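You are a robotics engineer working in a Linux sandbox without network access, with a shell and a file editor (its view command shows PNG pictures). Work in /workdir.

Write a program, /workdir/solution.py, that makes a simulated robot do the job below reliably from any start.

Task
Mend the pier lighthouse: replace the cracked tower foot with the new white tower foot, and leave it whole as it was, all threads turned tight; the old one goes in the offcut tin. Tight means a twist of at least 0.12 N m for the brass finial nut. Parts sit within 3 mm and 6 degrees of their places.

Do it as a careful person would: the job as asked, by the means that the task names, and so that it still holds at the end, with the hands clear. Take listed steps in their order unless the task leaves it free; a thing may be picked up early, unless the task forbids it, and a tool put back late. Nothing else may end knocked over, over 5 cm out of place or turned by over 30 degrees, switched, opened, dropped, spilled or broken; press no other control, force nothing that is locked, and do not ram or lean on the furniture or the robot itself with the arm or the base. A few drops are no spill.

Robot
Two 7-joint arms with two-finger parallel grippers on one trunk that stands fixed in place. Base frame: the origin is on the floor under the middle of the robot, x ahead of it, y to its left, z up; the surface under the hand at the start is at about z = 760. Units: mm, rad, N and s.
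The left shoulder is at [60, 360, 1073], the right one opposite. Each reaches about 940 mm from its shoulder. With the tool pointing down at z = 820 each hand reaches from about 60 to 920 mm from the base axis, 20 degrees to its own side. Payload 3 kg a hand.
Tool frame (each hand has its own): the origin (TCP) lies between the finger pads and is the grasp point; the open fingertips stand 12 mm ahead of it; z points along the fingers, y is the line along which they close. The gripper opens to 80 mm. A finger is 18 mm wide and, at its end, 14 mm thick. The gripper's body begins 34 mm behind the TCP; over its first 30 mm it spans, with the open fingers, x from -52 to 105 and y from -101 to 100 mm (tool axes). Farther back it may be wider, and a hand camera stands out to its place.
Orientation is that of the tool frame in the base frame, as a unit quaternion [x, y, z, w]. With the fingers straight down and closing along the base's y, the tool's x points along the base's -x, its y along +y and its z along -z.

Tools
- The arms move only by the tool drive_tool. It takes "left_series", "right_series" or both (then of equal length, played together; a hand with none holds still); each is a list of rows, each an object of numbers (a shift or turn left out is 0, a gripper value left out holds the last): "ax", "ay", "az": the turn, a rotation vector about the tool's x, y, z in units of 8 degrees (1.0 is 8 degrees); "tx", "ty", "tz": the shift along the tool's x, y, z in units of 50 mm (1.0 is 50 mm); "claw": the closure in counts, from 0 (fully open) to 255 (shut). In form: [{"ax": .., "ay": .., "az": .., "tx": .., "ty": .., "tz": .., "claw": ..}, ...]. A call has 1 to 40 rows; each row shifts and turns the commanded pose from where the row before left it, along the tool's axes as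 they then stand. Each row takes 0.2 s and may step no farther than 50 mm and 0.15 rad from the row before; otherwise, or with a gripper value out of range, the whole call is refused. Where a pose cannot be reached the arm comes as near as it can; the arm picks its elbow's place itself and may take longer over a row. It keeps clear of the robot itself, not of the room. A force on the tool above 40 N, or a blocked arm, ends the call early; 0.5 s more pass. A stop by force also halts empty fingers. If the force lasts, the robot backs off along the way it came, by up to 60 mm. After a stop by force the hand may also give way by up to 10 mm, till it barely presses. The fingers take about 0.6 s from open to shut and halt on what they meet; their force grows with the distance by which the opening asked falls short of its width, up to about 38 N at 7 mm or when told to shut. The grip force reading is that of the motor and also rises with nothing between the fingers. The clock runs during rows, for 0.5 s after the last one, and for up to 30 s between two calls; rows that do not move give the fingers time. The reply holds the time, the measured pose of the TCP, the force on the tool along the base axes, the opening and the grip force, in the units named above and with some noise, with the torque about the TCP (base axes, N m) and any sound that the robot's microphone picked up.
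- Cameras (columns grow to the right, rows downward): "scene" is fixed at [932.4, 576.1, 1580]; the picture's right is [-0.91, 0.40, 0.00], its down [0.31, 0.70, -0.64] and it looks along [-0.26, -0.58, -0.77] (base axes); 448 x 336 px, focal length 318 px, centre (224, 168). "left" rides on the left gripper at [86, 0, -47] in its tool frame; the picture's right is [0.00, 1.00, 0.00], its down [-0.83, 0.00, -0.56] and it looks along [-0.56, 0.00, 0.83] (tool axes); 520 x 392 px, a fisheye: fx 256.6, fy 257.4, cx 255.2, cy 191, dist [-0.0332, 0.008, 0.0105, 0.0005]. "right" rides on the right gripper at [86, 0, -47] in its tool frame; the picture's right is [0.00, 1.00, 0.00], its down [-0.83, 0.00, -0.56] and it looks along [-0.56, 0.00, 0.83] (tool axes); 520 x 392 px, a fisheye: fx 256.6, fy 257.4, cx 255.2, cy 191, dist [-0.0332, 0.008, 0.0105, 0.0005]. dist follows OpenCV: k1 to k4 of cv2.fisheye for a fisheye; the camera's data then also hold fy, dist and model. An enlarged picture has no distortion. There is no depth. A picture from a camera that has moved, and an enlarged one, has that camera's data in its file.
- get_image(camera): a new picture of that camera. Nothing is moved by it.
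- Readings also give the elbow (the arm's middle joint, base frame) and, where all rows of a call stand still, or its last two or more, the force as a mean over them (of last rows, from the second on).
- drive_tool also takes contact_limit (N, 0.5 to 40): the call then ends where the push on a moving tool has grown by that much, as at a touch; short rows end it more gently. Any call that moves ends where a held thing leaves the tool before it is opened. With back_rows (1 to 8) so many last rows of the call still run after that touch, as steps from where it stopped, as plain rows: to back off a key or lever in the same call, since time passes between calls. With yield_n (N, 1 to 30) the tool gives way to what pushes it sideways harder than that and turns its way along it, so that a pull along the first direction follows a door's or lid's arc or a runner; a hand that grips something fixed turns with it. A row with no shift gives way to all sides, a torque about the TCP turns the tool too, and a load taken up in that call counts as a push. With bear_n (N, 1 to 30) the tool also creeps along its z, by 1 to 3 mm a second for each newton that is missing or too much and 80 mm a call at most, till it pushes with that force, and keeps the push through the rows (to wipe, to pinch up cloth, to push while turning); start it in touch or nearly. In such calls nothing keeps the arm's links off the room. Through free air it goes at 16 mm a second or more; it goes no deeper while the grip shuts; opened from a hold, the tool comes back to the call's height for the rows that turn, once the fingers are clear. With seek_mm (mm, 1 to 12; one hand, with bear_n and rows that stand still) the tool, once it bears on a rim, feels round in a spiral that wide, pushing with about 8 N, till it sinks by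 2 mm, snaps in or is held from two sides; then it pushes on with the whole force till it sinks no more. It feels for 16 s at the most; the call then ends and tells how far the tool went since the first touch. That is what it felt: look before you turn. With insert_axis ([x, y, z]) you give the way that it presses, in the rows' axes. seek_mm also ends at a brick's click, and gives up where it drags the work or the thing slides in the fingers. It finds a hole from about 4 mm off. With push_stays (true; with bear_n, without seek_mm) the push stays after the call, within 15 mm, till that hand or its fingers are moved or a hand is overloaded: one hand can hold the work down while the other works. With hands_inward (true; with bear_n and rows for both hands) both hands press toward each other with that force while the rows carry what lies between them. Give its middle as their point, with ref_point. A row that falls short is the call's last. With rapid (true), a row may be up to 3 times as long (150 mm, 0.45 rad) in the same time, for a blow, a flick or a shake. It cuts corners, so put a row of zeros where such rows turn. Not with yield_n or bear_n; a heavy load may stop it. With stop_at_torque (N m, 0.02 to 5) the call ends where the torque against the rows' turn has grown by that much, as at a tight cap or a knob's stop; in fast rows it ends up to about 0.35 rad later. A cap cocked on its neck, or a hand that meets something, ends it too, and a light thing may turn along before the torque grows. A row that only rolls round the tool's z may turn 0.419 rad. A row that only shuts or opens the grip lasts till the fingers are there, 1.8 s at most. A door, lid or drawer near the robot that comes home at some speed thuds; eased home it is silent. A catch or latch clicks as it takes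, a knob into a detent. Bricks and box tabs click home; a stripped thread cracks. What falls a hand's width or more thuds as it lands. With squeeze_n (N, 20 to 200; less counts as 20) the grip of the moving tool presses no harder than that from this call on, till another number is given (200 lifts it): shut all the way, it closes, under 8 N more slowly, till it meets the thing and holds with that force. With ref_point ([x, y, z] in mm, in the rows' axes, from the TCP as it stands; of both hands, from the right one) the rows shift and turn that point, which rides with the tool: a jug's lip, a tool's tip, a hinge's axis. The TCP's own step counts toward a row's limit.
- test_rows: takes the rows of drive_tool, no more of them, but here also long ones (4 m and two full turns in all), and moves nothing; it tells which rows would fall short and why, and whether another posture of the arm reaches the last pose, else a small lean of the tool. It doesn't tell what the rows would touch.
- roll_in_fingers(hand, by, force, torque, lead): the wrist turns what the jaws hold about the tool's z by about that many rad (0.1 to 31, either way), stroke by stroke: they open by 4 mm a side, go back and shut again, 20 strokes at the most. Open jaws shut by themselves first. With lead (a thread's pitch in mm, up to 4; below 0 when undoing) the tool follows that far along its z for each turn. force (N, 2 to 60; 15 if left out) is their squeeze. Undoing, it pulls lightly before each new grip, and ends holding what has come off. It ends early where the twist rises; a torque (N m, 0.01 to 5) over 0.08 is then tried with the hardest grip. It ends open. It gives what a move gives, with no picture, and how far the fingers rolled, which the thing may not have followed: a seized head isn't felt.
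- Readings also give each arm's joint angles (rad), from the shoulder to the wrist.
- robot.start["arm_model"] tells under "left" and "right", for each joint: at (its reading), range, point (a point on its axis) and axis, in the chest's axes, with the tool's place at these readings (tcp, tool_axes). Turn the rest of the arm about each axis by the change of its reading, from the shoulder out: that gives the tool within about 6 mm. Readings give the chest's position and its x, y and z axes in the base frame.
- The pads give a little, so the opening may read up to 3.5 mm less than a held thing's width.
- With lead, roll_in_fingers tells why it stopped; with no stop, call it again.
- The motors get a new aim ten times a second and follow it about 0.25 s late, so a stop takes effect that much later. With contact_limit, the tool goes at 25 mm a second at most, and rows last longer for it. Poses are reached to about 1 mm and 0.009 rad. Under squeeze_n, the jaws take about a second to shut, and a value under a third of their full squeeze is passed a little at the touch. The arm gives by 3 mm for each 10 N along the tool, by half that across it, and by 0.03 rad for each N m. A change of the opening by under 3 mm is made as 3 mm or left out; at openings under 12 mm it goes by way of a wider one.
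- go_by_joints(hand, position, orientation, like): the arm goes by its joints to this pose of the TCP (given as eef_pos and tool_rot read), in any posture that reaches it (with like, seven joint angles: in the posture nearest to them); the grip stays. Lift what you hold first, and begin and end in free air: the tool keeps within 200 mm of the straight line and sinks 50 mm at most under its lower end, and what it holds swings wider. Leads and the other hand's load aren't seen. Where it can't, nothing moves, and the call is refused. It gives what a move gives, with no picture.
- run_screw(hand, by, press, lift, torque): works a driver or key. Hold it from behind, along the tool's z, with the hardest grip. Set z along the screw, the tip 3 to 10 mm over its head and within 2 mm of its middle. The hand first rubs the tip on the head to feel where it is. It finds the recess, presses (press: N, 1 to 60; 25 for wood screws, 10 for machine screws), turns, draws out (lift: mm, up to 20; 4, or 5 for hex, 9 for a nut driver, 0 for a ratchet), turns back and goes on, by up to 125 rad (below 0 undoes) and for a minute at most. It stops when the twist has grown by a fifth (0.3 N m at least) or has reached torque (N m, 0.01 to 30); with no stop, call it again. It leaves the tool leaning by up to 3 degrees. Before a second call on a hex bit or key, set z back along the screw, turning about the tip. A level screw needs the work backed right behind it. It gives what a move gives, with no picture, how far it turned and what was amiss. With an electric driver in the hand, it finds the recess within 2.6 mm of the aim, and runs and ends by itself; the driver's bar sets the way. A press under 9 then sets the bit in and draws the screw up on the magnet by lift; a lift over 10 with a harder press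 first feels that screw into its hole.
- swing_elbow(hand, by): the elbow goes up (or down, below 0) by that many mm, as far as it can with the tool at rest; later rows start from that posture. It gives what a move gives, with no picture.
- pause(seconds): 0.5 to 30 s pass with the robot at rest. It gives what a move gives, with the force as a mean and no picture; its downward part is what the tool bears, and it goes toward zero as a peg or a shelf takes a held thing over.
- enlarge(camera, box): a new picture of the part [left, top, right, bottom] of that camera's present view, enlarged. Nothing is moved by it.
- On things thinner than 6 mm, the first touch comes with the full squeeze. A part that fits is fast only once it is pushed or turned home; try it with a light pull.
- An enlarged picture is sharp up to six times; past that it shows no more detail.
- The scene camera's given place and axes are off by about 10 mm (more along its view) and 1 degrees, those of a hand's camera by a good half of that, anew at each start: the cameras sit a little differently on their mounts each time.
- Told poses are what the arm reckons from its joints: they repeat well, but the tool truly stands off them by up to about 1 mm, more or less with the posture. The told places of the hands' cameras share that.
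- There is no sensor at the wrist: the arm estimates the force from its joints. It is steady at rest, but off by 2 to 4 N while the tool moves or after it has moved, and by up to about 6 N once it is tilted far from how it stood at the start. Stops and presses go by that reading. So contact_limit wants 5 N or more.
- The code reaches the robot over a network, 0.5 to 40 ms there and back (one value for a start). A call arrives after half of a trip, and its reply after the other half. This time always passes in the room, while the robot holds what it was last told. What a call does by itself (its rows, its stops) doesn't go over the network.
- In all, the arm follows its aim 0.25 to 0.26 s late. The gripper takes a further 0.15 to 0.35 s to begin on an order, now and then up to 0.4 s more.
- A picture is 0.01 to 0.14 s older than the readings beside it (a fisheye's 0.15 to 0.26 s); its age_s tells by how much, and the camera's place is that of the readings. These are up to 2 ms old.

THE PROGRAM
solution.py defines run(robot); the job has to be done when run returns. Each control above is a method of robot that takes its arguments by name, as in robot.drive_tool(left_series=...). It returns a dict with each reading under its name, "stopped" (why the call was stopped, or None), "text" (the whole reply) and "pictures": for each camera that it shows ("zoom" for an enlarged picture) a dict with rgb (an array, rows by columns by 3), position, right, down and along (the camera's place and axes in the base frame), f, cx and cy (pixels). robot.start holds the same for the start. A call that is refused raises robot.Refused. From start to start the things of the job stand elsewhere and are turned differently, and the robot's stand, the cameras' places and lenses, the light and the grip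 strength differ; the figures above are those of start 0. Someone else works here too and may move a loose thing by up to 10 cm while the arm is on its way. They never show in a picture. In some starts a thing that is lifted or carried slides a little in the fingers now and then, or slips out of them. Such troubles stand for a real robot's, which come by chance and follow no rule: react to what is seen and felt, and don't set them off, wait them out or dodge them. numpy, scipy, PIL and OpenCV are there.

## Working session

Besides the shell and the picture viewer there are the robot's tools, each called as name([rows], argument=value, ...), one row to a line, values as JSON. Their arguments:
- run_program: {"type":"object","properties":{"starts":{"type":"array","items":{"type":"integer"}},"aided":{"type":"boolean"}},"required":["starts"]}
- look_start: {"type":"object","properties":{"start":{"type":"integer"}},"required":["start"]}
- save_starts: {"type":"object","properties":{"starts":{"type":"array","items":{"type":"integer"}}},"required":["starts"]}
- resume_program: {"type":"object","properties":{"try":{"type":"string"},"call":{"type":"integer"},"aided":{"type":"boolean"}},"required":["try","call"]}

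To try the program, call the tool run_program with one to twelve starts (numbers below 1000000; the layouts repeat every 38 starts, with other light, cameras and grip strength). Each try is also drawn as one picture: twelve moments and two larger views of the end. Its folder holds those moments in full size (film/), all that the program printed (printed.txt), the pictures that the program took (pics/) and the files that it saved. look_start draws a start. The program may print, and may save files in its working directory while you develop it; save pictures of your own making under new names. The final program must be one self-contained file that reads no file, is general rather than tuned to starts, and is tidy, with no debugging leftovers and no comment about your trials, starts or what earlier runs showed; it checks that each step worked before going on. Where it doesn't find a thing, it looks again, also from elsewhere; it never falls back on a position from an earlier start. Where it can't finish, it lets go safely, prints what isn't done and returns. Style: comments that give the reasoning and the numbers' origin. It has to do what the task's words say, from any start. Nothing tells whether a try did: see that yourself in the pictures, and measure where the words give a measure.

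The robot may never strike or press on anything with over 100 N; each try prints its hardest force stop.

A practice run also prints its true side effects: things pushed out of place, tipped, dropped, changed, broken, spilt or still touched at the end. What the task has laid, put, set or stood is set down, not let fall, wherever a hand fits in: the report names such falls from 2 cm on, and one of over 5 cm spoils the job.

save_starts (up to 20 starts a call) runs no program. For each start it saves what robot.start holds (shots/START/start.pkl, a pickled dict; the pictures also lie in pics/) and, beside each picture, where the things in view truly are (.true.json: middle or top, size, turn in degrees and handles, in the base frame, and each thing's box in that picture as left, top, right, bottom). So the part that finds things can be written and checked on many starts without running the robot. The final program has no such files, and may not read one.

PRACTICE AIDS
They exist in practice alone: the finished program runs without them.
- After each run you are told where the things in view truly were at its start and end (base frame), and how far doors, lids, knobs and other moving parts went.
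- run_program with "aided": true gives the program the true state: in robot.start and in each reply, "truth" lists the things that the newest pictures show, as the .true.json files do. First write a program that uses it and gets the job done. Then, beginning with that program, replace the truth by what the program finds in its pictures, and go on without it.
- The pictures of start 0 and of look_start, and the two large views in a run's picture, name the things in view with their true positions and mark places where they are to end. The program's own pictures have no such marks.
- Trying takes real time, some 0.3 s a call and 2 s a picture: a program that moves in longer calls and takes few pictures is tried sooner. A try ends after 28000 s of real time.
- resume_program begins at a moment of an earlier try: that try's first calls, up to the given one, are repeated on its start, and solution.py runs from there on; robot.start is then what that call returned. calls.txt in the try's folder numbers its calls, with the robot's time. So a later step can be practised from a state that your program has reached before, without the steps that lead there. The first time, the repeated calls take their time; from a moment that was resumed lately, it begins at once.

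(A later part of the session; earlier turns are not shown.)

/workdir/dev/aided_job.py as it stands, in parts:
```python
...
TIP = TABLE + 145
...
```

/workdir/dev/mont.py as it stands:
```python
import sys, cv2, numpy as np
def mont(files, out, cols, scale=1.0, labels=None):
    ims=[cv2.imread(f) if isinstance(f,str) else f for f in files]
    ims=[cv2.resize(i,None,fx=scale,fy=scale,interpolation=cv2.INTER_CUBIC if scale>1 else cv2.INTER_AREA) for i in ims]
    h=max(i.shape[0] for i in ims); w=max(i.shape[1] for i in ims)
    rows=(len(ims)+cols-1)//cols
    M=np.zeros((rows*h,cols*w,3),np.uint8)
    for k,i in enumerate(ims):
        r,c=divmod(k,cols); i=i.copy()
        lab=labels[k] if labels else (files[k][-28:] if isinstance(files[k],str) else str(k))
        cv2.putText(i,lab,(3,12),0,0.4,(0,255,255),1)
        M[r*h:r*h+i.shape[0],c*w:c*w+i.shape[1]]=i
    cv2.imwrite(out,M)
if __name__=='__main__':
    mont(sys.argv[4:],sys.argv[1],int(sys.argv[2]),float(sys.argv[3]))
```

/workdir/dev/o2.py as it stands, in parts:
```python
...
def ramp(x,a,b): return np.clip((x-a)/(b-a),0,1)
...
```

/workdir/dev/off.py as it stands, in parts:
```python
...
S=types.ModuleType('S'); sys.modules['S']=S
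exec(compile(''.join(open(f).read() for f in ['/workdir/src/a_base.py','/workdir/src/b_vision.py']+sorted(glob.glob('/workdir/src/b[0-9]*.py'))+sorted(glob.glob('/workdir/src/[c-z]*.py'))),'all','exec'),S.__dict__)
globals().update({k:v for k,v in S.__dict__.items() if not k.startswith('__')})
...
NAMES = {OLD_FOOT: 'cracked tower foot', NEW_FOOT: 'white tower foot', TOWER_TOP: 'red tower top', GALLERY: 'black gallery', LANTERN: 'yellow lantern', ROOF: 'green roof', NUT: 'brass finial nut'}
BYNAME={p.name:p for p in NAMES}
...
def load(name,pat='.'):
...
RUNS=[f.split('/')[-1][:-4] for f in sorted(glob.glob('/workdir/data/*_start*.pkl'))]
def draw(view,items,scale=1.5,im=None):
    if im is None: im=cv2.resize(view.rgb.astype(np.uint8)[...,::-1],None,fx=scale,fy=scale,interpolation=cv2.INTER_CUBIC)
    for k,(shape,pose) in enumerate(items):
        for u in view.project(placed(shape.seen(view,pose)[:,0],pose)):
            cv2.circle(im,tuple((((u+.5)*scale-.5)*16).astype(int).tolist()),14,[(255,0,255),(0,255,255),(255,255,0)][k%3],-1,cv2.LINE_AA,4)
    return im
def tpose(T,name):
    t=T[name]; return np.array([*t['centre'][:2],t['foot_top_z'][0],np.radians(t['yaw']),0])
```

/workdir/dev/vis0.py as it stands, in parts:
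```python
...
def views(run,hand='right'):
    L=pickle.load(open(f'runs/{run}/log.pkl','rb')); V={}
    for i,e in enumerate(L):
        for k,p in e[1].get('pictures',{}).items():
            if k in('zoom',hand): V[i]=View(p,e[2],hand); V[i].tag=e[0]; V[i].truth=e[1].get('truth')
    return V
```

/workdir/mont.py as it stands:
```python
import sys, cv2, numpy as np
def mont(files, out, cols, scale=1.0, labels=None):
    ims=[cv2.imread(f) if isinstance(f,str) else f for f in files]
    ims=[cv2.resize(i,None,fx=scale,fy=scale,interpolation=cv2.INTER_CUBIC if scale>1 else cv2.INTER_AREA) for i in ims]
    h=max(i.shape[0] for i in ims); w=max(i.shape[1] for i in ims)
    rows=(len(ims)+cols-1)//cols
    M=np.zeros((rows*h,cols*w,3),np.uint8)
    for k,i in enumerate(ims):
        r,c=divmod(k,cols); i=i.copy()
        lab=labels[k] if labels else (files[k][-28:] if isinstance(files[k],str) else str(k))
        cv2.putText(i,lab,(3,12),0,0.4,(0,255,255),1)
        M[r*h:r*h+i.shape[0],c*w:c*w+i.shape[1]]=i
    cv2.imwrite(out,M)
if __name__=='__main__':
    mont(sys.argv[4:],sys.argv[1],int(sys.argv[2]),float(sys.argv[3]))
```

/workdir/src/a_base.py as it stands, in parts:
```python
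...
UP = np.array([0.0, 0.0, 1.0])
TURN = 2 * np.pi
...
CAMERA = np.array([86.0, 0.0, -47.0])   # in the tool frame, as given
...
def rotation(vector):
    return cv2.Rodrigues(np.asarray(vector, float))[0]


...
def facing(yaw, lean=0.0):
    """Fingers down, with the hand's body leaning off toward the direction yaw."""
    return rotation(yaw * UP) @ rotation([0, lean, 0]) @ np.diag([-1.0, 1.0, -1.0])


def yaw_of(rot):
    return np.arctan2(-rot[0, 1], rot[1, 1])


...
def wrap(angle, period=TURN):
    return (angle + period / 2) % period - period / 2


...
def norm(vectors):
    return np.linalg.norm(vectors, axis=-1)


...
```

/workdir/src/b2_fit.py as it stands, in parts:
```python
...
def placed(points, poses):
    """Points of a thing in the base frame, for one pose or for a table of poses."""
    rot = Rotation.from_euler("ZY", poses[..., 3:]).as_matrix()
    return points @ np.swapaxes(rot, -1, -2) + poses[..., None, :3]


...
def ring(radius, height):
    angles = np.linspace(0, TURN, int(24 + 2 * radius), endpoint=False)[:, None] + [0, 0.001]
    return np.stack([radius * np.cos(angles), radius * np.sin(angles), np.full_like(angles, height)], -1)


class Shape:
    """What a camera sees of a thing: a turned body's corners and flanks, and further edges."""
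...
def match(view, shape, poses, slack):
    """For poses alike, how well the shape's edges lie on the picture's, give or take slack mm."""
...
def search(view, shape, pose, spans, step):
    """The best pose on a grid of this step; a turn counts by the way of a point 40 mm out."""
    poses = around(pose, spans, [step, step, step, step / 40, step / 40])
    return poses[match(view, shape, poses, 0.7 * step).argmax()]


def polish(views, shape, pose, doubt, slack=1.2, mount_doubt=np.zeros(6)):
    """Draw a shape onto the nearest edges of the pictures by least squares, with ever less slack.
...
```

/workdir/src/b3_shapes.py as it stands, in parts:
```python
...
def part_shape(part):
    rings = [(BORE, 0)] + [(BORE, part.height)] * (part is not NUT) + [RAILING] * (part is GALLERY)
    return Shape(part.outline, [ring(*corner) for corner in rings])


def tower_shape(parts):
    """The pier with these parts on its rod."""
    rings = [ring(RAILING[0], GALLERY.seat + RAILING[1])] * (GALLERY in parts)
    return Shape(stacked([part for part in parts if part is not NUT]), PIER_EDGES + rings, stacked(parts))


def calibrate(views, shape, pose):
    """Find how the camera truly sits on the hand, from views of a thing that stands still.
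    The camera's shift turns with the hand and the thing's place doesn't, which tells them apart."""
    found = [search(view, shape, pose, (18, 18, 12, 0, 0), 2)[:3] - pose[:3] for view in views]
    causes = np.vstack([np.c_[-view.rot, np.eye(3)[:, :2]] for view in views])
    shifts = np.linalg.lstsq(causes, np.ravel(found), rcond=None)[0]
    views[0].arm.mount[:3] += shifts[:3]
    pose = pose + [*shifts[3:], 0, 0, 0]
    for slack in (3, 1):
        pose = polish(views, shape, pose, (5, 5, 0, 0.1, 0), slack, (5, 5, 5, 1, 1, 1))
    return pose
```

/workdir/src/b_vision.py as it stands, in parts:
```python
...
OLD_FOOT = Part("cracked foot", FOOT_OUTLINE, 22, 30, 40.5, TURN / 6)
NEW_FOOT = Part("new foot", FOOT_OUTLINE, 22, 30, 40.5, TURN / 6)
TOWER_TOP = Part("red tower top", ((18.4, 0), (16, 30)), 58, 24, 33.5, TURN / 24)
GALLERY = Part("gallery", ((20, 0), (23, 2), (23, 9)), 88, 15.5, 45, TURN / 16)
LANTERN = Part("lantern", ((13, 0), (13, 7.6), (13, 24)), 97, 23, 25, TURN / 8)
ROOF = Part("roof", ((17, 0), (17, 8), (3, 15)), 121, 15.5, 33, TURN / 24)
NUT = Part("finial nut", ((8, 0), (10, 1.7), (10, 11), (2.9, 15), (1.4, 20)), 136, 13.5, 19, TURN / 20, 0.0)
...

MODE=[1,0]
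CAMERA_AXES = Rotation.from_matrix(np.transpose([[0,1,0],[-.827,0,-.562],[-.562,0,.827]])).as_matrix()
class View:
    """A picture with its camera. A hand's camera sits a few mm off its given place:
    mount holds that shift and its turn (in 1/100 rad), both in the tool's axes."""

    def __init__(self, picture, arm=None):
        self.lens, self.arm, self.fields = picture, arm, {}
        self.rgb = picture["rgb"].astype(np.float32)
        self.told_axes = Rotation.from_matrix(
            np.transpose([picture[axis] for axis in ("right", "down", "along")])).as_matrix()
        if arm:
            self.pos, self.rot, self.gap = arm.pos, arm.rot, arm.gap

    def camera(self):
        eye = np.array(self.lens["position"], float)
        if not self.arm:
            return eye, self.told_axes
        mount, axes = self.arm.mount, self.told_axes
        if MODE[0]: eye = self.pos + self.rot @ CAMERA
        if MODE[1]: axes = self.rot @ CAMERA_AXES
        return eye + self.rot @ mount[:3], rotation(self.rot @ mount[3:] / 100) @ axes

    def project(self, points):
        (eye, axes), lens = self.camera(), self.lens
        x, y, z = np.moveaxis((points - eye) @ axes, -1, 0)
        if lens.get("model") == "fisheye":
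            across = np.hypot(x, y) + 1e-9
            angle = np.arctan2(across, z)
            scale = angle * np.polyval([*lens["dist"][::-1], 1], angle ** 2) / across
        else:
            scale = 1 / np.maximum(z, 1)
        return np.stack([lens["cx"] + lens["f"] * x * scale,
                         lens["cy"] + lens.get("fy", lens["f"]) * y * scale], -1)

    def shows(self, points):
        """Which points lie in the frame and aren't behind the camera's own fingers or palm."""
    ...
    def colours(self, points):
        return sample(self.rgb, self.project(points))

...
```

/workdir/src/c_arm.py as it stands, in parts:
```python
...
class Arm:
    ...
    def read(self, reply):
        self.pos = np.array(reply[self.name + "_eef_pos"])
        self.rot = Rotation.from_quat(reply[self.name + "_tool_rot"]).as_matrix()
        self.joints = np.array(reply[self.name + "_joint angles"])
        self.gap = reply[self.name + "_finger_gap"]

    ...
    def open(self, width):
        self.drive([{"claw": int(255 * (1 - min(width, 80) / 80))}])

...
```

```bash
cd /workdir && python3 - <<'E'
p='/workdir/src/b_vision.py'; s=open(p).read()
a=s.index('MODE=[1,0]'); b=s.index('class View:'); s=s[:a]+'MODE=[1,0]\nCAMERA_AXES = Rotation.from_matrix(np.transpose([[0,1,0],[-.827,0,-.562],[-.562,0,.827]])).as_matrix()\n'+s[b:]
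s=s.replace("return eye + self.rot @ mount[:3], rotation(self.rot @ mount[3:] / 100) @ axes","return eye + axes @ mount[:3], axes @ rotation(mount[3:] / 100)")
open(p,'w').write(s)
p='/workdir/src/b3_shapes.py'; s=open(p).read()
a=s.index('    found = [search(')
s=s[:a]+'''    for span, step in ((33, 3), (6, 1.5)):
        found = [search(view, shape, pose, (span, span, span, 0, 0), step)[:3] - pose[:3] for view in views]
        causes = np.vstack([np.c_[-view.camera()[1], np.eye(3)[:, :2]] for view in views])
        shifts = np.linalg.lstsq(causes, np.ravel(found), rcond=None)[0]
        views[0].arm.mount[:3] += shifts[:3]
        pose = pose + [*shifts[3:], 0, 0, 0]
    for slack in (3, 1):
        pose = polish(views, shape, pose, (5, 5, 0, 0.1, 0), slack, (4, 4, 10, 1, 1, 1))
    return pose


'''
open(p,'w').write(s)
E
cat > dev/c1.py <<'E'
from off import *
ALL=[OLD_FOOT,TOWER_TOP,GALLERY,LANTERN,ROOF,NUT]
M={}
S.MODE[:]=[int(c) for c in sys.argv[1]]
for name in RUNS[:int(sys.argv[2])]:
    arms,V=load(name,'^calib$|^far$'+('|^undo0' if name>'015' else '|snug0 open')); t=time.time()
    tp=tpose(V[0].T,'model pier'); pose=tp+[5,-5,0,0.03,0]
    pose=calibrate(V,tower_shape(ALL),pose); M[name]=arms['right'].mount
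    print(name,arms['right'].mount,'err',(pose-tp)[[0,1,3]]*[1,1,57],np.array([match(v,tower_shape(ALL),pose[None],.3)[0] for v in V]).mean().round(3),'%.1fs'%(time.time()-t))
pickle.dump(M,open('data/mounts%s.pkl'%sys.argv[1],'wb'))
E
export OMP_NUM_THREADS=1 OPENBLAS_NUM_THREADS=1; python3 dev/c1.py 10 15 > /tmp/a10 & python3 dev/c1.py 00 15 > /tmp/a00; wait; python3 dev/c1.py 11 15 > /tmp/a11; paste /tmp/a10 <(awk '{print $(NF-1)}' /tmp/a00) <(awk '{print $(NF-1)}' /tmp/a11)
```

```text
014_start0 [-0.07  3.17 -8.33  0.87 -0.85  0.4 ] err [-0.04  0.19  0.05] 0.607 5.6s	0.62	0.608
014_start22 [-0.63  2.5   5.83 -0.56 -0.92  1.  ] err [ 0.22  0.17 -0.31] 0.592 5.4s	0.613	0.6
014_start6 [ 6.15  1.46 -6.29  0.29 -0.26  0.47] err [-0.19 -0.24 -0.04] 0.631 5.3s	0.631	0.611
015_start100 [-6.48  4.03 -7.57  0.22 -0.89 -0.36] err [ 0.59 -0.05  0.5 ] 0.53 5.4s	0.537	0.535
015_start101 [ 2.17  3.06 23.7  -1.24  0.33 -0.07] err [ 0.19 -0.05  0.68] 0.593 5.3s	0.586	0.607
015_start102 [ 1.48  0.8  -2.71  0.12 -0.37 -1.3 ] err [-0.59  1.23 -0.26] 0.574 5.2s	0.575	0.574
015_start103 [-3.37 -3.86  0.77  0.38  1.05 -0.54] err [-0.45 -0.57 -0.05] 0.622 5.2s	0.619	0.621
015_start104 [ 1.43 -5.91  1.66 -0.56  0.67 -0.2 ] err [ 1.53 -0.79  0.17] 0.597 5.2s	0.594	0.601
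015_start105 [  2.36  -5.37 -15.44   0.68   0.83  -0.28] err [-0.36  0.9  -0.21] 0.546 5.5s	0.557	0.542
015_start106 [ 1.19 -4.39 -1.51 -0.5  -0.75  0.53] err [-0.05  0.17 -0.08] 0.623 5.3s	0.634	0.634
015_start107 [-5.52 -2.2  -4.13  0.86  0.61  0.02] err [-1.26 -0.04  0.68] 0.607 5.3s	0.606	0.606
015_start108 [-2.24  3.76 -1.72 -0.45 -0.31 -0.11] err [ 0.08 -0.65 -0.39] 0.633 5.5s	0.628	0.627
015_start113 [ 5.98 -1.37  2.99  0.53 -0.22  0.02] err [ 0.66  0.11 -0.43] 0.634 5.5s	0.668	0.64
015_start114 [ 0.98  4.36  3.4   0.64 -0.13 -0.42] err [-0.84  0.89 -0.1 ] 0.571 5.3s	0.564	0.573
015_start131 [  0.41  -4.7  -10.41   0.38   1.18   1.32] err [-0.03  0.44 -0.28] 0.582 5.5s	0.591	0.591
```

```bash
cd /workdir && python3 - <<'E'
p='/workdir/src/b_vision.py'; s=open(p).read()
a=s.index('MODE=[1,0]'); b=s.index('class View:'); s=s[:a]+s[b:]
a=s.index('    def camera(self):'); b=s.index('    def project(')
s=s[:a]+'''    def camera(self):
        if not self.arm:
            return np.array(self.lens["position"], float), self.told_axes
        shift, turn = self.arm.mount[:3], self.arm.mount[3:] / 100
        return self.pos + self.rot @ CAMERA + self.told_axes @ shift, self.told_axes @ rotation(turn)

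'''+s[b:]
s=s.replace("both in the tool's axes.","both in the picture's axes.")
open(p,'w').write(s)
E
cat >> dev/off.py <<'E'
ALL=[OLD_FOOT,TOWER_TOP,GALLERY,LANTERN,ROOF,NUT]; NEW=[NEW_FOOT]+ALL[1:]
def loadc(name,pat):
    arms,V=load(name,pat); arms['right'].mount=pickle.load(open('/workdir/data/mounts10.pkl','rb'))[name]; return arms,V
def stats(name,E,sc=None):
    E=np.array(E); print('%-22s n=%3d'%(name,len(E)),'mean',E.mean(0),'sd',E.std(0),'max',abs(E).max(0),*(['score',np.percentile(sc,[0,10,50])] if sc else []))
def bias(v): return np.r_[v.pos+v.rot@CAMERA-v.lens['position'],0,0]
E
cat > dev/t1.py <<'E'
from off import *
import collections
E=collections.defaultdict(list); SC=collections.defaultdict(list); rs=np.random.RandomState(0); bad=[]
D=np.array([1,1,1,57.3,57.3])
for name in RUNS:
    arms,V=loadc(name,'^undo[147]|^do[036]|^top|^on|^table|^held')
    for v in V:
        if v.arm is not arms['right']: continue
        k,_,pn=v.tag.partition(' '); part=BYNAME.get(pn); tp=tpose(v.T,'model pier')+bias(v)
        def add(key,e,sc,items): 
            E[key].append(e); SC[key].append(sc)
            if norm(e[:2])>1.6: print('BAD',name,v.i,v.tag,key,e,round(sc,2)); bad.append(draw(v,items,1))
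        if k=='table':
            t=tpose(v.T,NAMES[part])+bias(v); sh=part_shape(part); q,sc=fit(v,sh,t+[*rs.uniform(-8,8,2),0,0,0],(15,15,0,0,0)); add(v.tag,(q-t)[:2],sc,[(sh,q)]); continue
        parts=ALL if not part else ALL[:ALL.index(part)+1] if k=='top' else NEW[:NEW.index(part)+(k=='on')]
        sh=tower_shape(parts); q,sc=fit(v,sh,tp+[*rs.uniform(-4,4,2),0,rs.uniform(-.2,.2),0],(6,6,0,.3,0)); add(k.rstrip('0123456789')+' tower',((q-tp)*D)[[0,1,3]],sc,[(sh,q)])
        if not part:
            t=tpose(v.T,NAMES[NUT])+bias(v); n,sc=fit(v,part_shape(NUT),q+[0,0,139,0,0],(.3,.3,5,0,0),.75); add('nut on',(n-t)[:3],sc,[(part_shape(NUT),n)])
        if k=='held':
            T=v.T[NAMES[part]]; sh=part_shape(part); g=np.r_[v.pos-part.grip*UP,yaw_of(v.rot),0]
            h,sc=fit(v,sh,g,(5,1.5,6,0,.25)); c=placed(np.array([[0,0,(T['foot_top_z'][1]-T['foot_top_z'][0])/2]]),h)[0]
            add(v.tag,np.r_[c-T['centre']-bias(v)[:3],abs(h[4])*57.3-T['tilt']],sc,[(sh,h)])
for k in sorted(E): stats(k,E[k],SC[k])
if bad: mont(bad[:12],'v/a.png',4,.75)
E
export OMP_NUM_THREADS=1 OPENBLAS_NUM_THREADS=1; time python3 dev/t1.py
```

```text
BAD 014_start6 142 top lantern top tower [-1.05  1.28  0.29] 0.61
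BAD 014_start6 159 top gallery top tower [-1.18  1.17  0.23] 0.63
BAD 014_start6 224 table new foot table new foot [-2.36  0.24] 0.93
BAD 014_start6 233 held new foot held tower [-0.85  1.8   0.28] 0.43
BAD 014_start6 233 held new foot held new foot [-1.1   1.77  0.99  0.42] 0.87
BAD 014_start6 242 on new foot on tower [-1.04  1.78  0.31] 0.82
BAD 014_start6 248 table red tower top table red tower top [-0.79  1.73] 0.92
BAD 014_start6 257 held red tower top held tower [-0.8   1.53  0.27] 0.6
BAD 014_start6 266 on red tower top on tower [-0.59  2.13  0.36] 0.73
BAD 014_start6 272 table gallery table gallery [-2.06  1.81] 0.71
BAD 014_start6 281 held gallery held tower [-0.84  2.46  0.15] 0.52
BAD 014_start6 281 held gallery held gallery [-0.79  1.99  0.97  0.17] 0.83
BAD 014_start6 290 on gallery on tower [-0.72  2.57  0.23] 0.66
BAD 014_start6 296 table lantern table lantern [-1.32  1.19] 0.78
BAD 014_start6 305 held lantern held tower [-0.75  2.48  0.24] 0.5
BAD 014_start6 305 held lantern held lantern [-0.79  1.8  -0.    1.77] 0.74
BAD 014_start6 314 on lantern on tower [-1.14  1.89  0.29] 0.53
BAD 014_start6 320 table roof table roof [-1.44  1.36] 0.86
BAD 014_start6 329 held roof held tower [-1.01  1.76  0.13] 0.43
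BAD 014_start6 338 on roof on tower [-0.74  1.73  0.54] 0.56
BAD 014_start6 344 table finial nut table finial nut [-1.99 -0.25] 0.67
BAD 014_start6 397 do6 do tower [-1.97  0.46 -0.06] 0.62
BAD 014_start6 397 do6 nut on [-1.79  0.53  0.35] 0.64
BAD 015_start102 79 undo7 undo tower [ 1.37  0.98 -0.44] 0.57
BAD 015_start102 79 undo7 nut on [1.61 1.1  0.95] 0.62
BAD 015_start102 220 held new foot held tower [1.63 0.73 0.13] 0.32
BAD 015_start103 159 top red tower top top tower [-0.01  1.78 -0.61] 0.66
BAD 015_start103 210 table new foot table new foot [1.32 1.26] 0.88
BAD 015_start103 229 on new foot on tower [ 0.44  1.66 -0.36] 0.73
BAD 015_start103 244 held red tower top held tower [ 0.46  1.65 -0.3 ] 0.59
BAD 015_start103 244 held red tower top held red tower top [0.03 1.61 0.57 0.07] 0.92
BAD 015_start103 254 on red tower top on tower [-0.7   1.72 -0.53] 0.72
BAD 015_start103 260 table gallery table gallery [0.27 1.92] 0.74
BAD 015_start103 279 on gallery on tower [ 0.3   1.91 -0.3 ] 0.55
BAD 015_start103 285 table lantern table lantern [-0.18  1.77] 0.77
BAD 015_start103 294 held lantern held tower [ 0.46  1.9  -0.41] 0.57
BAD 015_start103 304 on lantern on tower [ 0.19  2.06 -0.25] 0.56
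BAD 015_start103 319 held roof held tower [ 0.15  1.81 -0.3 ] 0.52
BAD 015_start104 61 undo4 undo tower [ 1.56 -0.41  0.43] 0.56
BAD 015_start104 79 undo7 undo tower [ 1.61 -0.08 -0.22] 0.54
BAD 015_start104 79 undo7 nut on [ 1.61 -0.42  0.86] 0.62
BAD 015_start104 160 top red tower top top tower [ 1.64  0.27 -0.74] 0.6
BAD 015_start104 324 held roof held tower [1.62 0.16 0.65] 0.47
BAD 015_start104 350 held finial nut held tower [ 0.4   1.7  -4.84] 0.62
BAD 015_start105 106 top roof top tower [0.97 2.18 0.32] 0.53
BAD 015_start105 124 top lantern top tower [0.82 2.02 0.32] 0.49
BAD 015_start105 142 top gallery top tower [0.63 2.03 0.33] 0.5
BAD 015_start105 160 top red tower top top tower [0.82 1.48 0.3 ] 0.62
BAD 015_start105 218 table new foot table new foot [0.93 1.62] 0.84
BAD 015_start105 227 held new foot held tower [0.53 1.89 0.32] 0.56
BAD 015_start105 235 on new foot on tower [0.31 1.65 0.29] 0.69
BAD 015_start105 241 table red tower top table red tower top [1.33 0.97] 0.86
BAD 015_start105 250 held red tower top held tower [0.44 1.7  0.29] 0.54
BAD 015_start105 250 held red tower top held red tower top [1.52 1.17 1.22 0.58] 0.94
BAD 015_start105 260 on red tower top on tower [1.11 1.9  0.26] 0.69
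BAD 015_start105 266 table gallery table gallery [1.53 1.46] 0.65
BAD 015_start105 275 held gallery held tower [0.61 1.95 0.29] 0.58
BAD 015_start105 310 on lantern on tower [0.94 1.49 0.32] 0.54
BAD 015_start105 316 table roof table roof [1.41 1.84] 0.8
BAD 015_start105 325 held roof held roof [0.88 1.35 0.53 0.24] 0.74
BAD 015_start106 220 held new foot held tower [0.02 1.8  0.02] 0.69
BAD 015_start106 230 on new foot on tower [ 0.53  1.85 -0.  ] 0.76
BAD 015_start106 236 table red tower top table red tower top [0.52 2.01] 0.93
BAD 015_start106 255 on red tower top on tower [0.66 1.67 0.02] 0.7
BAD 015_start106 270 held gallery held tower [ 0.86  1.85 -0.07] 0.66
BAD 015_start106 295 held lantern held lantern [0.32 1.77 1.26 0.63] 0.85
BAD 015_start106 305 on lantern on tower [0.65 1.58 0.05] 0.56
BAD 015_start106 320 held roof held tower [ 0.65  1.87 -0.05] 0.58
BAD 015_start106 320 held roof held roof [0.47 1.53 1.17 0.49] 0.81
BAD 015_start106 372 do3 do tower [-1.3   1.11 -0.44] 0.64
BAD 015_start107 61 undo4 undo tower [-1.1  -1.49  0.7 ] 0.56
BAD 015_start107 61 undo4 nut on [-1.25 -1.28  1.15] 0.64
BAD 015_start107 345 table finial nut table finial nut [-2.28 -0.74] 0.66
BAD 015_start107 354 held finial nut held tower [-1.52 -1.2  -3.24] 0.59
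BAD 015_start107 354 held finial nut held finial nut [-2.25 -0.47  1.08  2.08] 0.77
BAD 015_start107 361 do0 do tower [-1.53 -1.43  0.22] 0.6
BAD 015_start107 361 do0 nut on [-1.4  -0.94  0.25] 0.57
BAD 015_start107 379 do3 do tower [-1.81 -1.36  0.59] 0.58
BAD 015_start107 397 do6 do tower [-1.92 -1.05  0.07] 0.56
BAD 015_start107 397 do6 nut on [-1.56 -0.65  0.53] 0.62
BAD 015_start108 230 on new foot on tower [ 1.72 -0.01 -0.61] 0.74
BAD 015_start108 255 on red tower top on tower [ 1.71  0.14 -0.62] 0.81
BAD 015_start108 270 held gallery held tower [ 1.81  0.03 -0.56] 0.52
BAD 015_start108 295 held lantern held tower [ 1.82  0.29 -0.56] 0.67
BAD 015_start108 330 on roof on tower [ 1.69  0.12 -0.62] 0.61
BAD 015_start108 346 held finial nut held tower [-6.89 -0.3  -3.58] 0.25
BAD 015_start113 63 undo4 undo tower [ 0.58 -1.69  0.13] 0.64
BAD 015_start113 63 undo4 nut on [ 0.63 -1.49  1.11] 0.61
BAD 015_start113 81 undo7 undo tower [ 0.89 -1.69  0.27] 0.66
BAD 015_start113 81 undo7 nut on [ 0.73 -1.61  1.1 ] 0.59
BAD 015_start113 147 top gallery top tower [ 0.38 -1.65  0.28] 0.63
BAD 015_start113 183 top cracked foot top tower [ 0.17 -1.61  0.29] 0.69
BAD 015_start113 263 table new foot table new foot [-0.49 -1.54] 0.9
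BAD 015_start113 276 held new foot held tower [ 0.72 -2.03  0.32] 0.58
BAD 015_start113 276 held new foot held new foot [ 0.54 -2.04  0.53  0.18] 0.86
BAD 015_start113 292 table red tower top table red tower top [ 0.25 -2.43] 0.94
BAD 015_start113 311 on red tower top on tower [ 0.5  -1.74  0.25] 0.7
BAD 015_start113 326 held gallery held tower [ 0.53 -1.9   0.4 ] 0.65
BAD 015_start113 361 on lantern on tower [ 0.28 -1.73  0.23] 0.51
BAD 015_start113 367 table roof table roof [ 0.82 -1.68] 0.9
BAD 015_start113 376 held roof held roof [ 0.78 -1.91  1.02  0.33] 0.83
BAD 015_start113 384 on roof on tower [ 0.79 -1.59  0.34] 0.55
BAD 015_start113 403 held finial nut held tower [-0.75 -1.75  8.69] 0.69
BAD 015_start113 403 held finial nut held finial nut [-0.44 -1.55  1.13  2.87] 0.62
BAD 015_start113 412 do0 nut on [ 0.35 -1.62  0.31] 0.45
BAD 015_start114 125 top lantern top tower [-0.29  1.71 -0.3 ] 0.54
BAD 015_start114 143 top gallery top tower [-0.25  1.73 -0.32] 0.53
BAD 015_start114 253 table new foot table new foot [-1.56 -0.75] 0.82
BAD 015_start114 292 table red tower top table red tower top [-1.71  0.24] 0.88
BAD 015_start114 321 held red tower top held red tower top [ 29.56 209.46 162.49   6.42] 0.14
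do tower               n= 30 mean [-0.57 -0.05  0.06] sd [0.7  0.75 0.43] max [1.97 1.43 1.14] score [0.47 0.53 0.6 ]
held finial nut        n= 10 mean [-0.66 -0.41  0.74  1.72] sd [0.72 0.73 0.54 1.16] max [2.25 1.55 1.21 3.67] score [0.61 0.62 0.79]
held gallery           n= 10 mean [0.38 0.43 0.61 3.  ] sd [0.61 0.94 0.62 4.4 ] max [ 1.2   1.99  1.43 10.79] score [0.73 0.74 0.77]
held lantern           n= 10 mean [ 0.38  0.43  0.87 -0.11] sd [0.61 0.9  0.52 1.08] max [1.12 1.8  2.02 2.25] score [0.59 0.69 0.78]
held new foot          n= 12 mean [0.22 0.36 0.86 0.21] sd [0.63 1.01 0.42 0.11] max [1.36 2.04 1.79 0.42] score [0.77 0.8  0.86]
held red tower top     n= 12 mean [ 2.71 17.89 14.32  0.61] sd [ 8.12 57.76 44.68  1.81] max [ 29.56 209.46 162.49   6.42] score [0.14 0.89 0.93]
held roof              n= 10 mean [0.46 0.32 0.85 0.14] sd [0.46 1.02 0.64 0.32] max [1.   1.91 2.08 0.67] score [0.74 0.75 0.8 ]
held tower             n= 64 mean [0.15 0.36 0.01] sd [1.17 1.15 4.09] max [ 6.89  2.48 19.31] score [0.25 0.42 0.58]
nut on                 n= 75 mean [-0.02  0.02  0.7 ] sd [0.73 0.72 0.5 ] max [1.79 1.62 1.52] score [0.41 0.53 0.61]
on tower               n= 52 mean [0.46 0.53 0.04] sd [0.67 1.1  0.39] max [1.72 2.57 1.05] score [0.43 0.53 0.61]
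table finial nut       n= 10 mean [-0.85 -0.22] sd [0.76 0.7 ] max [2.28 1.23] score [0.61 0.62 0.67]
table gallery          n= 10 mean [0.38 0.5 ] sd [0.95 1.05] max [2.06 1.92] score [0.65 0.68 0.71]
table lantern          n= 10 mean [0.3 0.3] sd [0.81 0.78] max [1.32 1.77] score [0.73 0.74 0.78]
table new foot         n= 12 mean [0.04 0.13] sd [1.1  0.89] max [2.36 1.62] score [0.74 0.77 0.85]
table red tower top    n= 15 mean [0.01 0.16] sd [0.98 1.02] max [1.71 2.43] score [0.86 0.88 0.9 ]
table roof             n= 10 mean [0.31 0.32] sd [0.78 1.11] max [1.44 1.84] score [0.8  0.82 0.86]
top tower              n= 69 mean [ 0.32  0.57 -0.01] sd [0.67 0.9  0.35] max [1.64 2.18 0.78] score [0.44 0.52 0.61]
undo tower             n= 45 mean [0.22 0.   0.13] sd [0.7  0.75 0.42] max [1.61 1.69 1.2 ] score [0.51 0.53 0.58]
real	0m55.498s
user	0m55.118s
sys	0m1.024s
```

```bash
cd /workdir && cat > dev/t2.py <<'E'
from off import *
import collections
E=collections.defaultdict(list); SC=collections.defaultdict(list); ims=[]
ROD=Shape(((2.5,TIP-8),(2.5,TIP-1),(1.5,TIP))); ROD.edges=ROD.edges[1:]
for name in RUNS:
    arms,V=loadc(name,'^held')
    for v in V:
        part=BYNAME[v.tag[5:]]
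        if abs(v.gap-part.width)>3: continue
        tp=tpose(v.T,'model pier')+bias(v); parts=NEW[:NEW.index(part)]; T=v.T[NAMES[part]]
        q,sc=fit(v,tower_shape(parts),tp,(3,3,0,.1,0))
        r=polish([v],ROD,q,(1,1,0,0,0),.6); rsc=match(v,ROD,r[None],.3)[0]
        sh=part_shape(part); g=np.r_[v.pos-part.grip*UP,yaw_of(v.rot),0]
        C=[]
        for t in (-.24,-.12,0,.12,.24):
            h=polish([v],sh,search(v,sh,g+[0,0,0,0,t],(9,9,6,0,0),1.5),(3,3,3,0,.1)); C.append((match(v,sh,h[None],.3)[0],h))
        sc,h=max(C,key=lambda c:c[0]-.3*abs(c[1][4]))
        c=placed(np.array([[0,0,(T['foot_top_z'][1]-T['foot_top_z'][0])/2],[0,0,part.grip]]),h)
        true=np.array(v.T['model pier']['centre'][:2])-T['centre'][:2]
        k='nut' if part is NUT else 'lean'
        E['tower '+k].append(q[:2]-c[0,:2]-true); E['rod '+k].append(r[:2]-c[0,:2]-true); SC['rod '+k].append(rsc); E['rod-tower '+k].append((r-q)[:3]@facing(g[3]))
        if T['tilt']<1: E['inhand '+part.name].append(np.r_[(c[1]-v.pos)@facing(g[3]),h[4]*57.3])
        if part is GALLERY or T['tilt']>1: print(name,part.name,T['tilt'],[(round(float(s),2),round(float(x[4])*57.3,1)) for s,x in C])
        u=v.project(placed(np.array([[0,0,TIP]]),r))[0]; im=draw(v,[(ROD,r)],3); u=(u*3).astype(int); ims.append(cv2.getRectSubPix(im,(120,120),tuple(u.astype(float))))
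for k in sorted(E): stats(k,E[k],SC[k])
mont(ims,'v/a.png',13,1)
E
export OMP_NUM_THREADS=1 OPENBLAS_NUM_THREADS=1; time python3 dev/t2.py
```

```text
014_start6 gallery 0 [(0.81, -8.3), (0.84, 0.2), (0.84, 0.2), (0.84, 0.3), (0.84, 0.3)]
015_start100 gallery 0 [(0.77, -8.1), (0.75, -0.6), (0.74, -0.5), (0.74, -0.4), (0.75, 0.4)]
015_start100 lantern 4 [(0.73, -8.4), (0.73, -8.4), (0.59, 1.8), (0.6, 1.9), (0.33, 16.6)]
015_start103 gallery 0 [(0.79, -11.0), (0.79, -0.1), (0.79, -0.0), (0.79, -0.0), (0.42, 9.4)]
015_start103 roof 3 [(0.8, 3.4), (0.8, 3.4), (0.8, 3.4), (0.8, 3.4), (0.8, 3.4)]
015_start104 gallery 0 [(0.74, -11.8), (0.78, -0.3), (0.78, -0.3), (0.78, -0.3), (0.78, -0.2)]
015_start105 gallery 1 [(0.79, -11.1), (0.79, -11.0), (0.76, -0.8), (0.76, -0.6), (0.76, -0.4)]
015_start106 gallery 0 [(0.76, -10.6), (0.78, 0.0), (0.78, 0.0), (0.78, 0.1), (0.46, 4.0)]
015_start107 red tower top 5 [(0.83, -14.9), (0.94, -4.2), (0.94, -4.2), (0.65, 0.6), (0.63, 1.1)]
015_start107 gallery 1 [(0.73, -10.5), (0.73, -10.4), (0.75, -0.4), (0.75, -0.4), (0.54, 1.4)]
015_start108 gallery 1 [(0.77, -9.1), (0.76, -9.0), (0.78, 0.8), (0.78, 1.0), (0.78, 1.0)]
015_start113 gallery 0 [(0.77, -10.6), (0.8, -0.3), (0.8, -0.3), (0.8, -0.2), (0.55, 2.3)]
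015_start131 gallery 1 [(0.76, -11.2), (0.76, -11.1), (0.73, -0.6), (0.73, -0.4), (0.53, 2.2)]
inhand finial nut      n=  6 mean [-0.91  0.14 -0.19 -2.42] sd [0.6  0.18 0.79 0.93] max [1.65 0.46 1.18 3.67]
inhand gallery         n=  6 mean [-0.65  0.13 -0.38  0.03] sd [0.94 0.18 0.6  0.25] max [2.05 0.35 1.16 0.38]
inhand lantern         n=  6 mean [ 0.61  0.02 -0.94 -0.31] sd [0.67 0.19 0.23 0.34] max [1.7  0.29 1.17 0.76]
inhand new foot        n= 12 mean [-0.    0.05 -0.87  0.14] sd [0.64 0.2  0.57 0.19] max [1.13 0.5  1.91 0.42]
inhand red tower top   n=  6 mean [-0.5   0.12 -0.59  0.34] sd [0.27 0.16 0.37 0.32] max [0.88 0.39 1.15 0.87]
inhand roof            n=  7 mean [-0.15  0.12 -0.55  0.13] sd [0.68 0.14 0.49 0.23] max [1.09 0.28 1.18 0.49]
rod lean               n= 53 mean [0.05 0.03] sd [0.61 0.41] max [2.44 0.97] score [0.26 0.42 0.51]
rod nut                n= 10 mean [-1.05  0.62] sd [2.2  1.67] max [5.43 5.02] score [0.04 0.39 0.54]
rod-tower lean         n= 53 mean [ 0.08 -0.08  0.  ] sd [0.27 0.26 0.  ] max [0.75 0.63 0.  ]
rod-tower nut          n= 10 mean [-0.09 -0.13  0.  ] sd [0.26 0.32 0.  ] max [0.57 0.45 0.  ]
tower lean             n= 53 mean [0.06 0.1 ] sd [0.58 0.58] max [2.01 1.42]
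tower nut              n= 10 mean [-0.9   0.51] sd [2.22 1.76] max [5.79 5.03]
real	0m22.546s
user	0m22.317s
sys	0m0.304s
```

View /workdir/v/a.png

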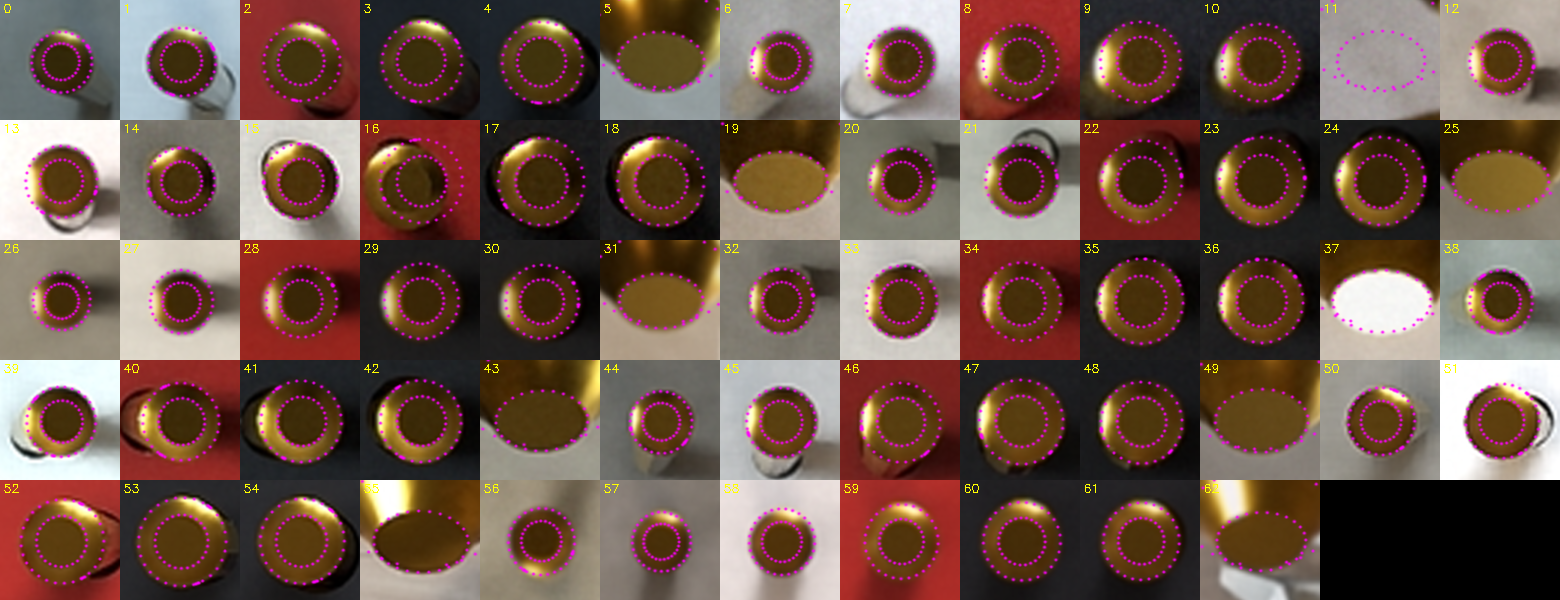

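```bash
cd /workdir && cat dev/o2.py | head -40; cat > dev/t3.py <<'E'
from off import *
import collections
E=collections.defaultdict(list); P=collections.defaultdict(list)
def feat(v,rgb):
    l=np.log(rgb+10); return np.stack([l[...,0]-l[...,1],l[...,1]-l[...,2],l.max(-1)-np.log(np.median(v.rgb.max(2))+10)],-1)
def phase(v,pose,r,h,n):
    a=np.arange(360)*TURN/360; out=np.c_[np.cos(a),np.sin(a),0*a]; pts=pose[:3]+r*out+np.array(h)[:,None,None]*UP
    to=v.camera()[0]-pts[0]; face=(out*to).sum(1)/norm(to); w=ramp(face,0,face.max())*v.shows(pts[0])
    l=np.log(v.colours(pts).mean((0,2))+10)
    from scipy.ndimage import grey_closing
    d=grey_closing(l,int(180/n),mode='wrap')-l; z=(w*d*np.exp(1j*n*a)).sum()
    return np.angle(z)/n,abs(z)/((w*d).sum()+1e-9)
for name in RUNS:
    arms,V=loadc(name,'^table|^wide parked|^calib|^far foot|^held new|^held lantern')
    for v in V:
        if v.arm is not arms['right']: continue
        parts=[BYNAME[v.tag.split(' ',1)[1]]] if v.tag[:4] in('tabl','held') else NEW if v.tag[0]=='w' else [NEW_FOOT] if v.tag[0]=='f' else [OLD_FOOT,LANTERN]
        for p in parts:
            t=tpose(v.T,NAMES[p]); pts=placed(np.vstack([ring(.5*p.radius,p.height*k)[:,0] for k in(.3,.6)]),t)
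            if not v.shows(pts).all(): continue
            if v.tag!='calib' or p is OLD_FOOT: E[p.name].append(np.median(feat(v,v.colours(pts[None])[0]),0))
            if p in(NEW_FOOT,OLD_FOOT,LANTERN) and v.tag[0]!='w':
                q,_=fit(v,part_shape(p) if v.tag!='calib' else tower_shape(ALL),t*[1,1,v.tag!='calib',1,1]+[0,0,760*(v.tag=='calib'),0,0],(3,3,0,0,0)); q[2]=t[2]
                n=8 if p is LANTERN else 6
                a,s=phase(v,q,*((13,[10,12,14]) if p is LANTERN else (20.8,[19,20,21,22])),n); P[v.tag[:5]+p.name].append((np.degrees(wrap(a-t[3]-.1,TURN/n)+.1),s))
for k in E: print(k,np.percentile(E[k],[0,10,50,90,100],axis=0).T.tolist().__repr__()[:0],*np.percentile(E[k],[0,10,50,90,100],axis=0).T)
for k in P: print(k,len(P[k]),*np.percentile(P[k],[0,10,50,90,100],axis=0).T)
E
export OMP_NUM_THREADS=1 OPENBLAS_NUM_THREADS=1; time python3 dev/t3.py; python3 - <<'E'
# turning of parts when the fingers close
import pickle,glob,sys,numpy as np
sys.path.insert(0,'/workdir/dev')
from off import *
import collections
R=collections.defaultdict(list)
for d in sorted(glob.glob('/workdir/runs/015_*')):
    L=pickle.load(open(d+'/log.pkl','rb'))
    for a,b in zip(L,L[1:]):
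        if a[2]['right_finger_gap']-b[2]['right_finger_gap']>8 and b[2]['right_grasp_force']>10 and b[0].split()[0] in('top','table'):
            p=BYNAME[b[0].split(' ',1)[1]]; y=np.degrees(yaw_of(Rotation.from_quat(b[2]['right_tool_rot']).as_matrix()))
            R[p.name].append(int(wrap(b[3][NAMES[p]]['yaw']-a[3][NAMES[p]]['yaw'],360)))
for k in R: print(k,R[k])
E
```

```text
import sys; sys.path.insert(0,'dev')
from o1 import *
S=2.
GX,GY=np.meshgrid(np.arange(200,1100,S),np.arange(-850,850,S),indexing='ij')
def blur(a,s): return cv2.GaussianBlur(np.asarray(a,np.float32),(0,0),s)
def plan2(v,z):
    uv=v.project(np.stack([GX,GY,0*GX+z],-1)).astype(np.float32)
    h,w=v.rgb.shape[:2]; ok=(uv[...,0]>3)&(uv[...,0]<w-4)&(uv[...,1]>3)&(uv[...,1]<(255 if v.pic.get('model') else h-4))
    return cv2.remap(v.rgb,uv[...,0],uv[...,1],cv2.INTER_LINEAR,borderMode=cv2.BORDER_REPLICATE),ok
def ramp(x,a,b): return np.clip((x-a)/(b-a),0,1)
def colour(rgb,name):
    r,g,b=np.moveaxis(np.log(rgb+12),-1,0)
    if name=='green': return ramp(g-r,0.15,0.4)*ramp(g-b,0.0,0.15)
    if name=='teal': return ramp(g-r,0.15,0.4)*ramp(b-g,-0.12,0.0)*ramp(b-g,0.5,0.35)
    if name=='red': return ramp(r-g,0.55,0.9)*ramp(g-b,0.6,0.35)
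def light(views):
    sc=0
    for v in views:
        def seen(name,z,s):
            im,ok=plan2(v,z); return blur(colour(im,name)*ok,s/S)
        g=seen('green',887,10); r=seen('red',828,14); t=seen('teal',768,35)
        sc=sc+np.sqrt(g*(t+0.5*r))
    i=np.unravel_index(sc.argmax(),sc.shape); best=sc[i]
    far=np.hypot(GX-GX[i],GY-GY[i])>60
    return np.array([GX[i],GY[i]]),best,sc[far].max()
def bare(v):
    im,ok=plan2(v,760); L=np.log(im+15)
    rough=blur(np.abs(blur(L,1)-blur(L,4)).max(2),2)
    smooth=(rough<0.028)&ok
    smooth=cv2.morphologyEx(smooth.astype(np.uint8),cv2.MORPH_OPEN,np.ones((5,5)))
    n,lab,st,_=cv2.connectedComponentsWithStats(smooth,connectivity=4)
    bright=np.bincount(lab.ravel(),im.mean(2).ravel()); bright[0]=0
    wood=np.median(L[lab==bright.argmax()],axis=0); out=np.zeros(ok.shape,bool)
    for k in range(1,n):
        if st[k,4]>400:
            d=np.median(L[lab==k],axis=0)-wood
            if np.ptp(d)<0.22 and d.mean()>-0.7: out|=lab==k
    c,_=v.cam(); dist=np.sqrt((GX-c[0])**2+(GY-c[1])**2+(c[2]-760)**2)
    return out,ok*(v.pic['f']/dist)**2*((c[2]-760)/dist)**2,im
if __name__=='__main__':
new foot  [-0.5  -0.07  0.01  0.05  0.12] [-0.08 -0.03  0.02  0.08  0.32] [-0.68  0.09  0.24  0.44  0.66]
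cracked foot  [-0.02  0.1   0.22  0.35  0.46] [0.02 0.06 0.12 0.19 0.23] [-1.24 -1.02 -0.48  0.11  0.33]
red tower top  [1.01 1.08 1.18 1.27 1.28] [0.04 0.06 0.16 0.19 0.21] [-0.28 -0.2  -0.01  0.11  0.41]
lantern  [-0.11 -0.07  0.    0.04  0.07] [-0.12 -0.09 -0.05  0.    0.11] [-2.01 -1.36 -1.16 -1.02 -0.73]
roof  [-0.79 -0.68 -0.63 -0.53 -0.42] [0.18 0.2  0.27 0.32 0.35] [-0.47 -0.42 -0.29 -0.18  0.09]
finial nut  [0.2  0.26 0.33 0.38 0.4 ] [0.73 0.9  1.06 1.14 1.18] [-0.72 -0.63 -0.42 -0.07  0.02]
gallery  [-0.15 -0.04  0.02  0.08  0.1 ] [-0.16 -0.08 -0.03  0.01  0.06] [-1.32 -1.29 -1.19 -0.89 -0.07]
far fnew foot 15 [-22.13 -11.4    0.91   5.18  21.26] [0.21 0.34 0.63 0.8  0.85]
calibcracked foot 60 [22.72 25.33 29.61 31.9  34.51] [0.32 0.52 0.78 0.87 0.9 ]
caliblantern 60 [-1.04 -0.63  0.04  0.75  1.13] [0.66 0.8  0.88 0.93 0.95]
tablenew foot 12 [-21.11 -12.84   1.39  27.15  35.71] [0.15 0.24 0.71 0.84 0.86]
held new foot 12 [-22.92 -14.02  -0.79  29.08  34.35] [0.2  0.24 0.75 0.85 0.93]
tablelantern 10 [-0.48 -0.46  0.38  1.02  1.02] [0.82 0.83 0.89 0.95 0.96]
held lantern 10 [-2.6  -1.54 -0.09  1.49  1.85] [0.78 0.83 0.87 0.91 0.94]
roof [0, 0, -1, 0, 1, 0, -1, 0, 0, 0, 0, 0, -1, 1, 0, 0, 0, 1, 0, 0]
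lantern [0, 0, 0, 0, 0, 0, 0, -1, 0, 0, 0, 0, 0, 1, 1, 1, 0, -2, 0, 1]
gallery [0, 0, 0, -1, 0, 0, 0, 0, -1, 0, 1, 0, 0, 0, 1, 0, 0, 0, 1, 1]
red tower top [0, -1, 0, 0, 0, 0, 0, -1, 0, 0, 0, 0, 0, 0, 0, 0, 0, 0, -1, -11, 0, 0, 0, 0]
cracked foot [0, 0, 0, 0, 0, 0, 0, 0, 0, 0, -1]
new foot [0, 0, 0, -1, 0, 0, 0, 0, 0, 0, 0]
finial nut [0, 0, 0, 1, 0, 0, 0, 0, 0]
real	0m21.954s
user	0m21.675s
sys	0m0.239s
```

```bash
cd /workdir && cat > dev/t4.py <<'E'
from off import *
ims=[];lab=[]
for name in RUNS[2:11]:
    arms,V=loadc(name,'^calib$|^far foot|^held new')
    for v in V[:2]+V[5:6]:
        p=OLD_FOOT if v.tag=='calib' else NEW_FOOT; t=tpose(v.T,NAMES[p])
        q,_=fit(v,part_shape(p) if v.tag!='calib' else tower_shape(ALL),t*[1,1,v.tag!='calib',1,1]+[0,0,760*(v.tag=='calib'),0,0],(3,3,0,0,0)); q[2]=t[2]
        a=np.arange(480)*TURN/480; h=np.linspace(36,0,100)[:,None]; r=np.interp(h,[0,8.3,36],[22,22,18.5])
        pts=placed(np.stack([r*np.cos(a),r*np.sin(a),h+0*a],-1),q); im=v.colours(pts)
        to=v.camera()[0]-pts; im[((pts-q[:3])*[1,1,0]*to).sum(-1)+20*.12*to[...,2]<0]*=.3; im[:6,::40]=(255,0,0)
        ims.append(im.astype(np.uint8)[...,::-1].copy()); lab.append(name[-3:]+v.tag)
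mont(ims,'v/a.png',3,1,lab)
E
python3 dev/t4.py
```

```text
(no output)
```

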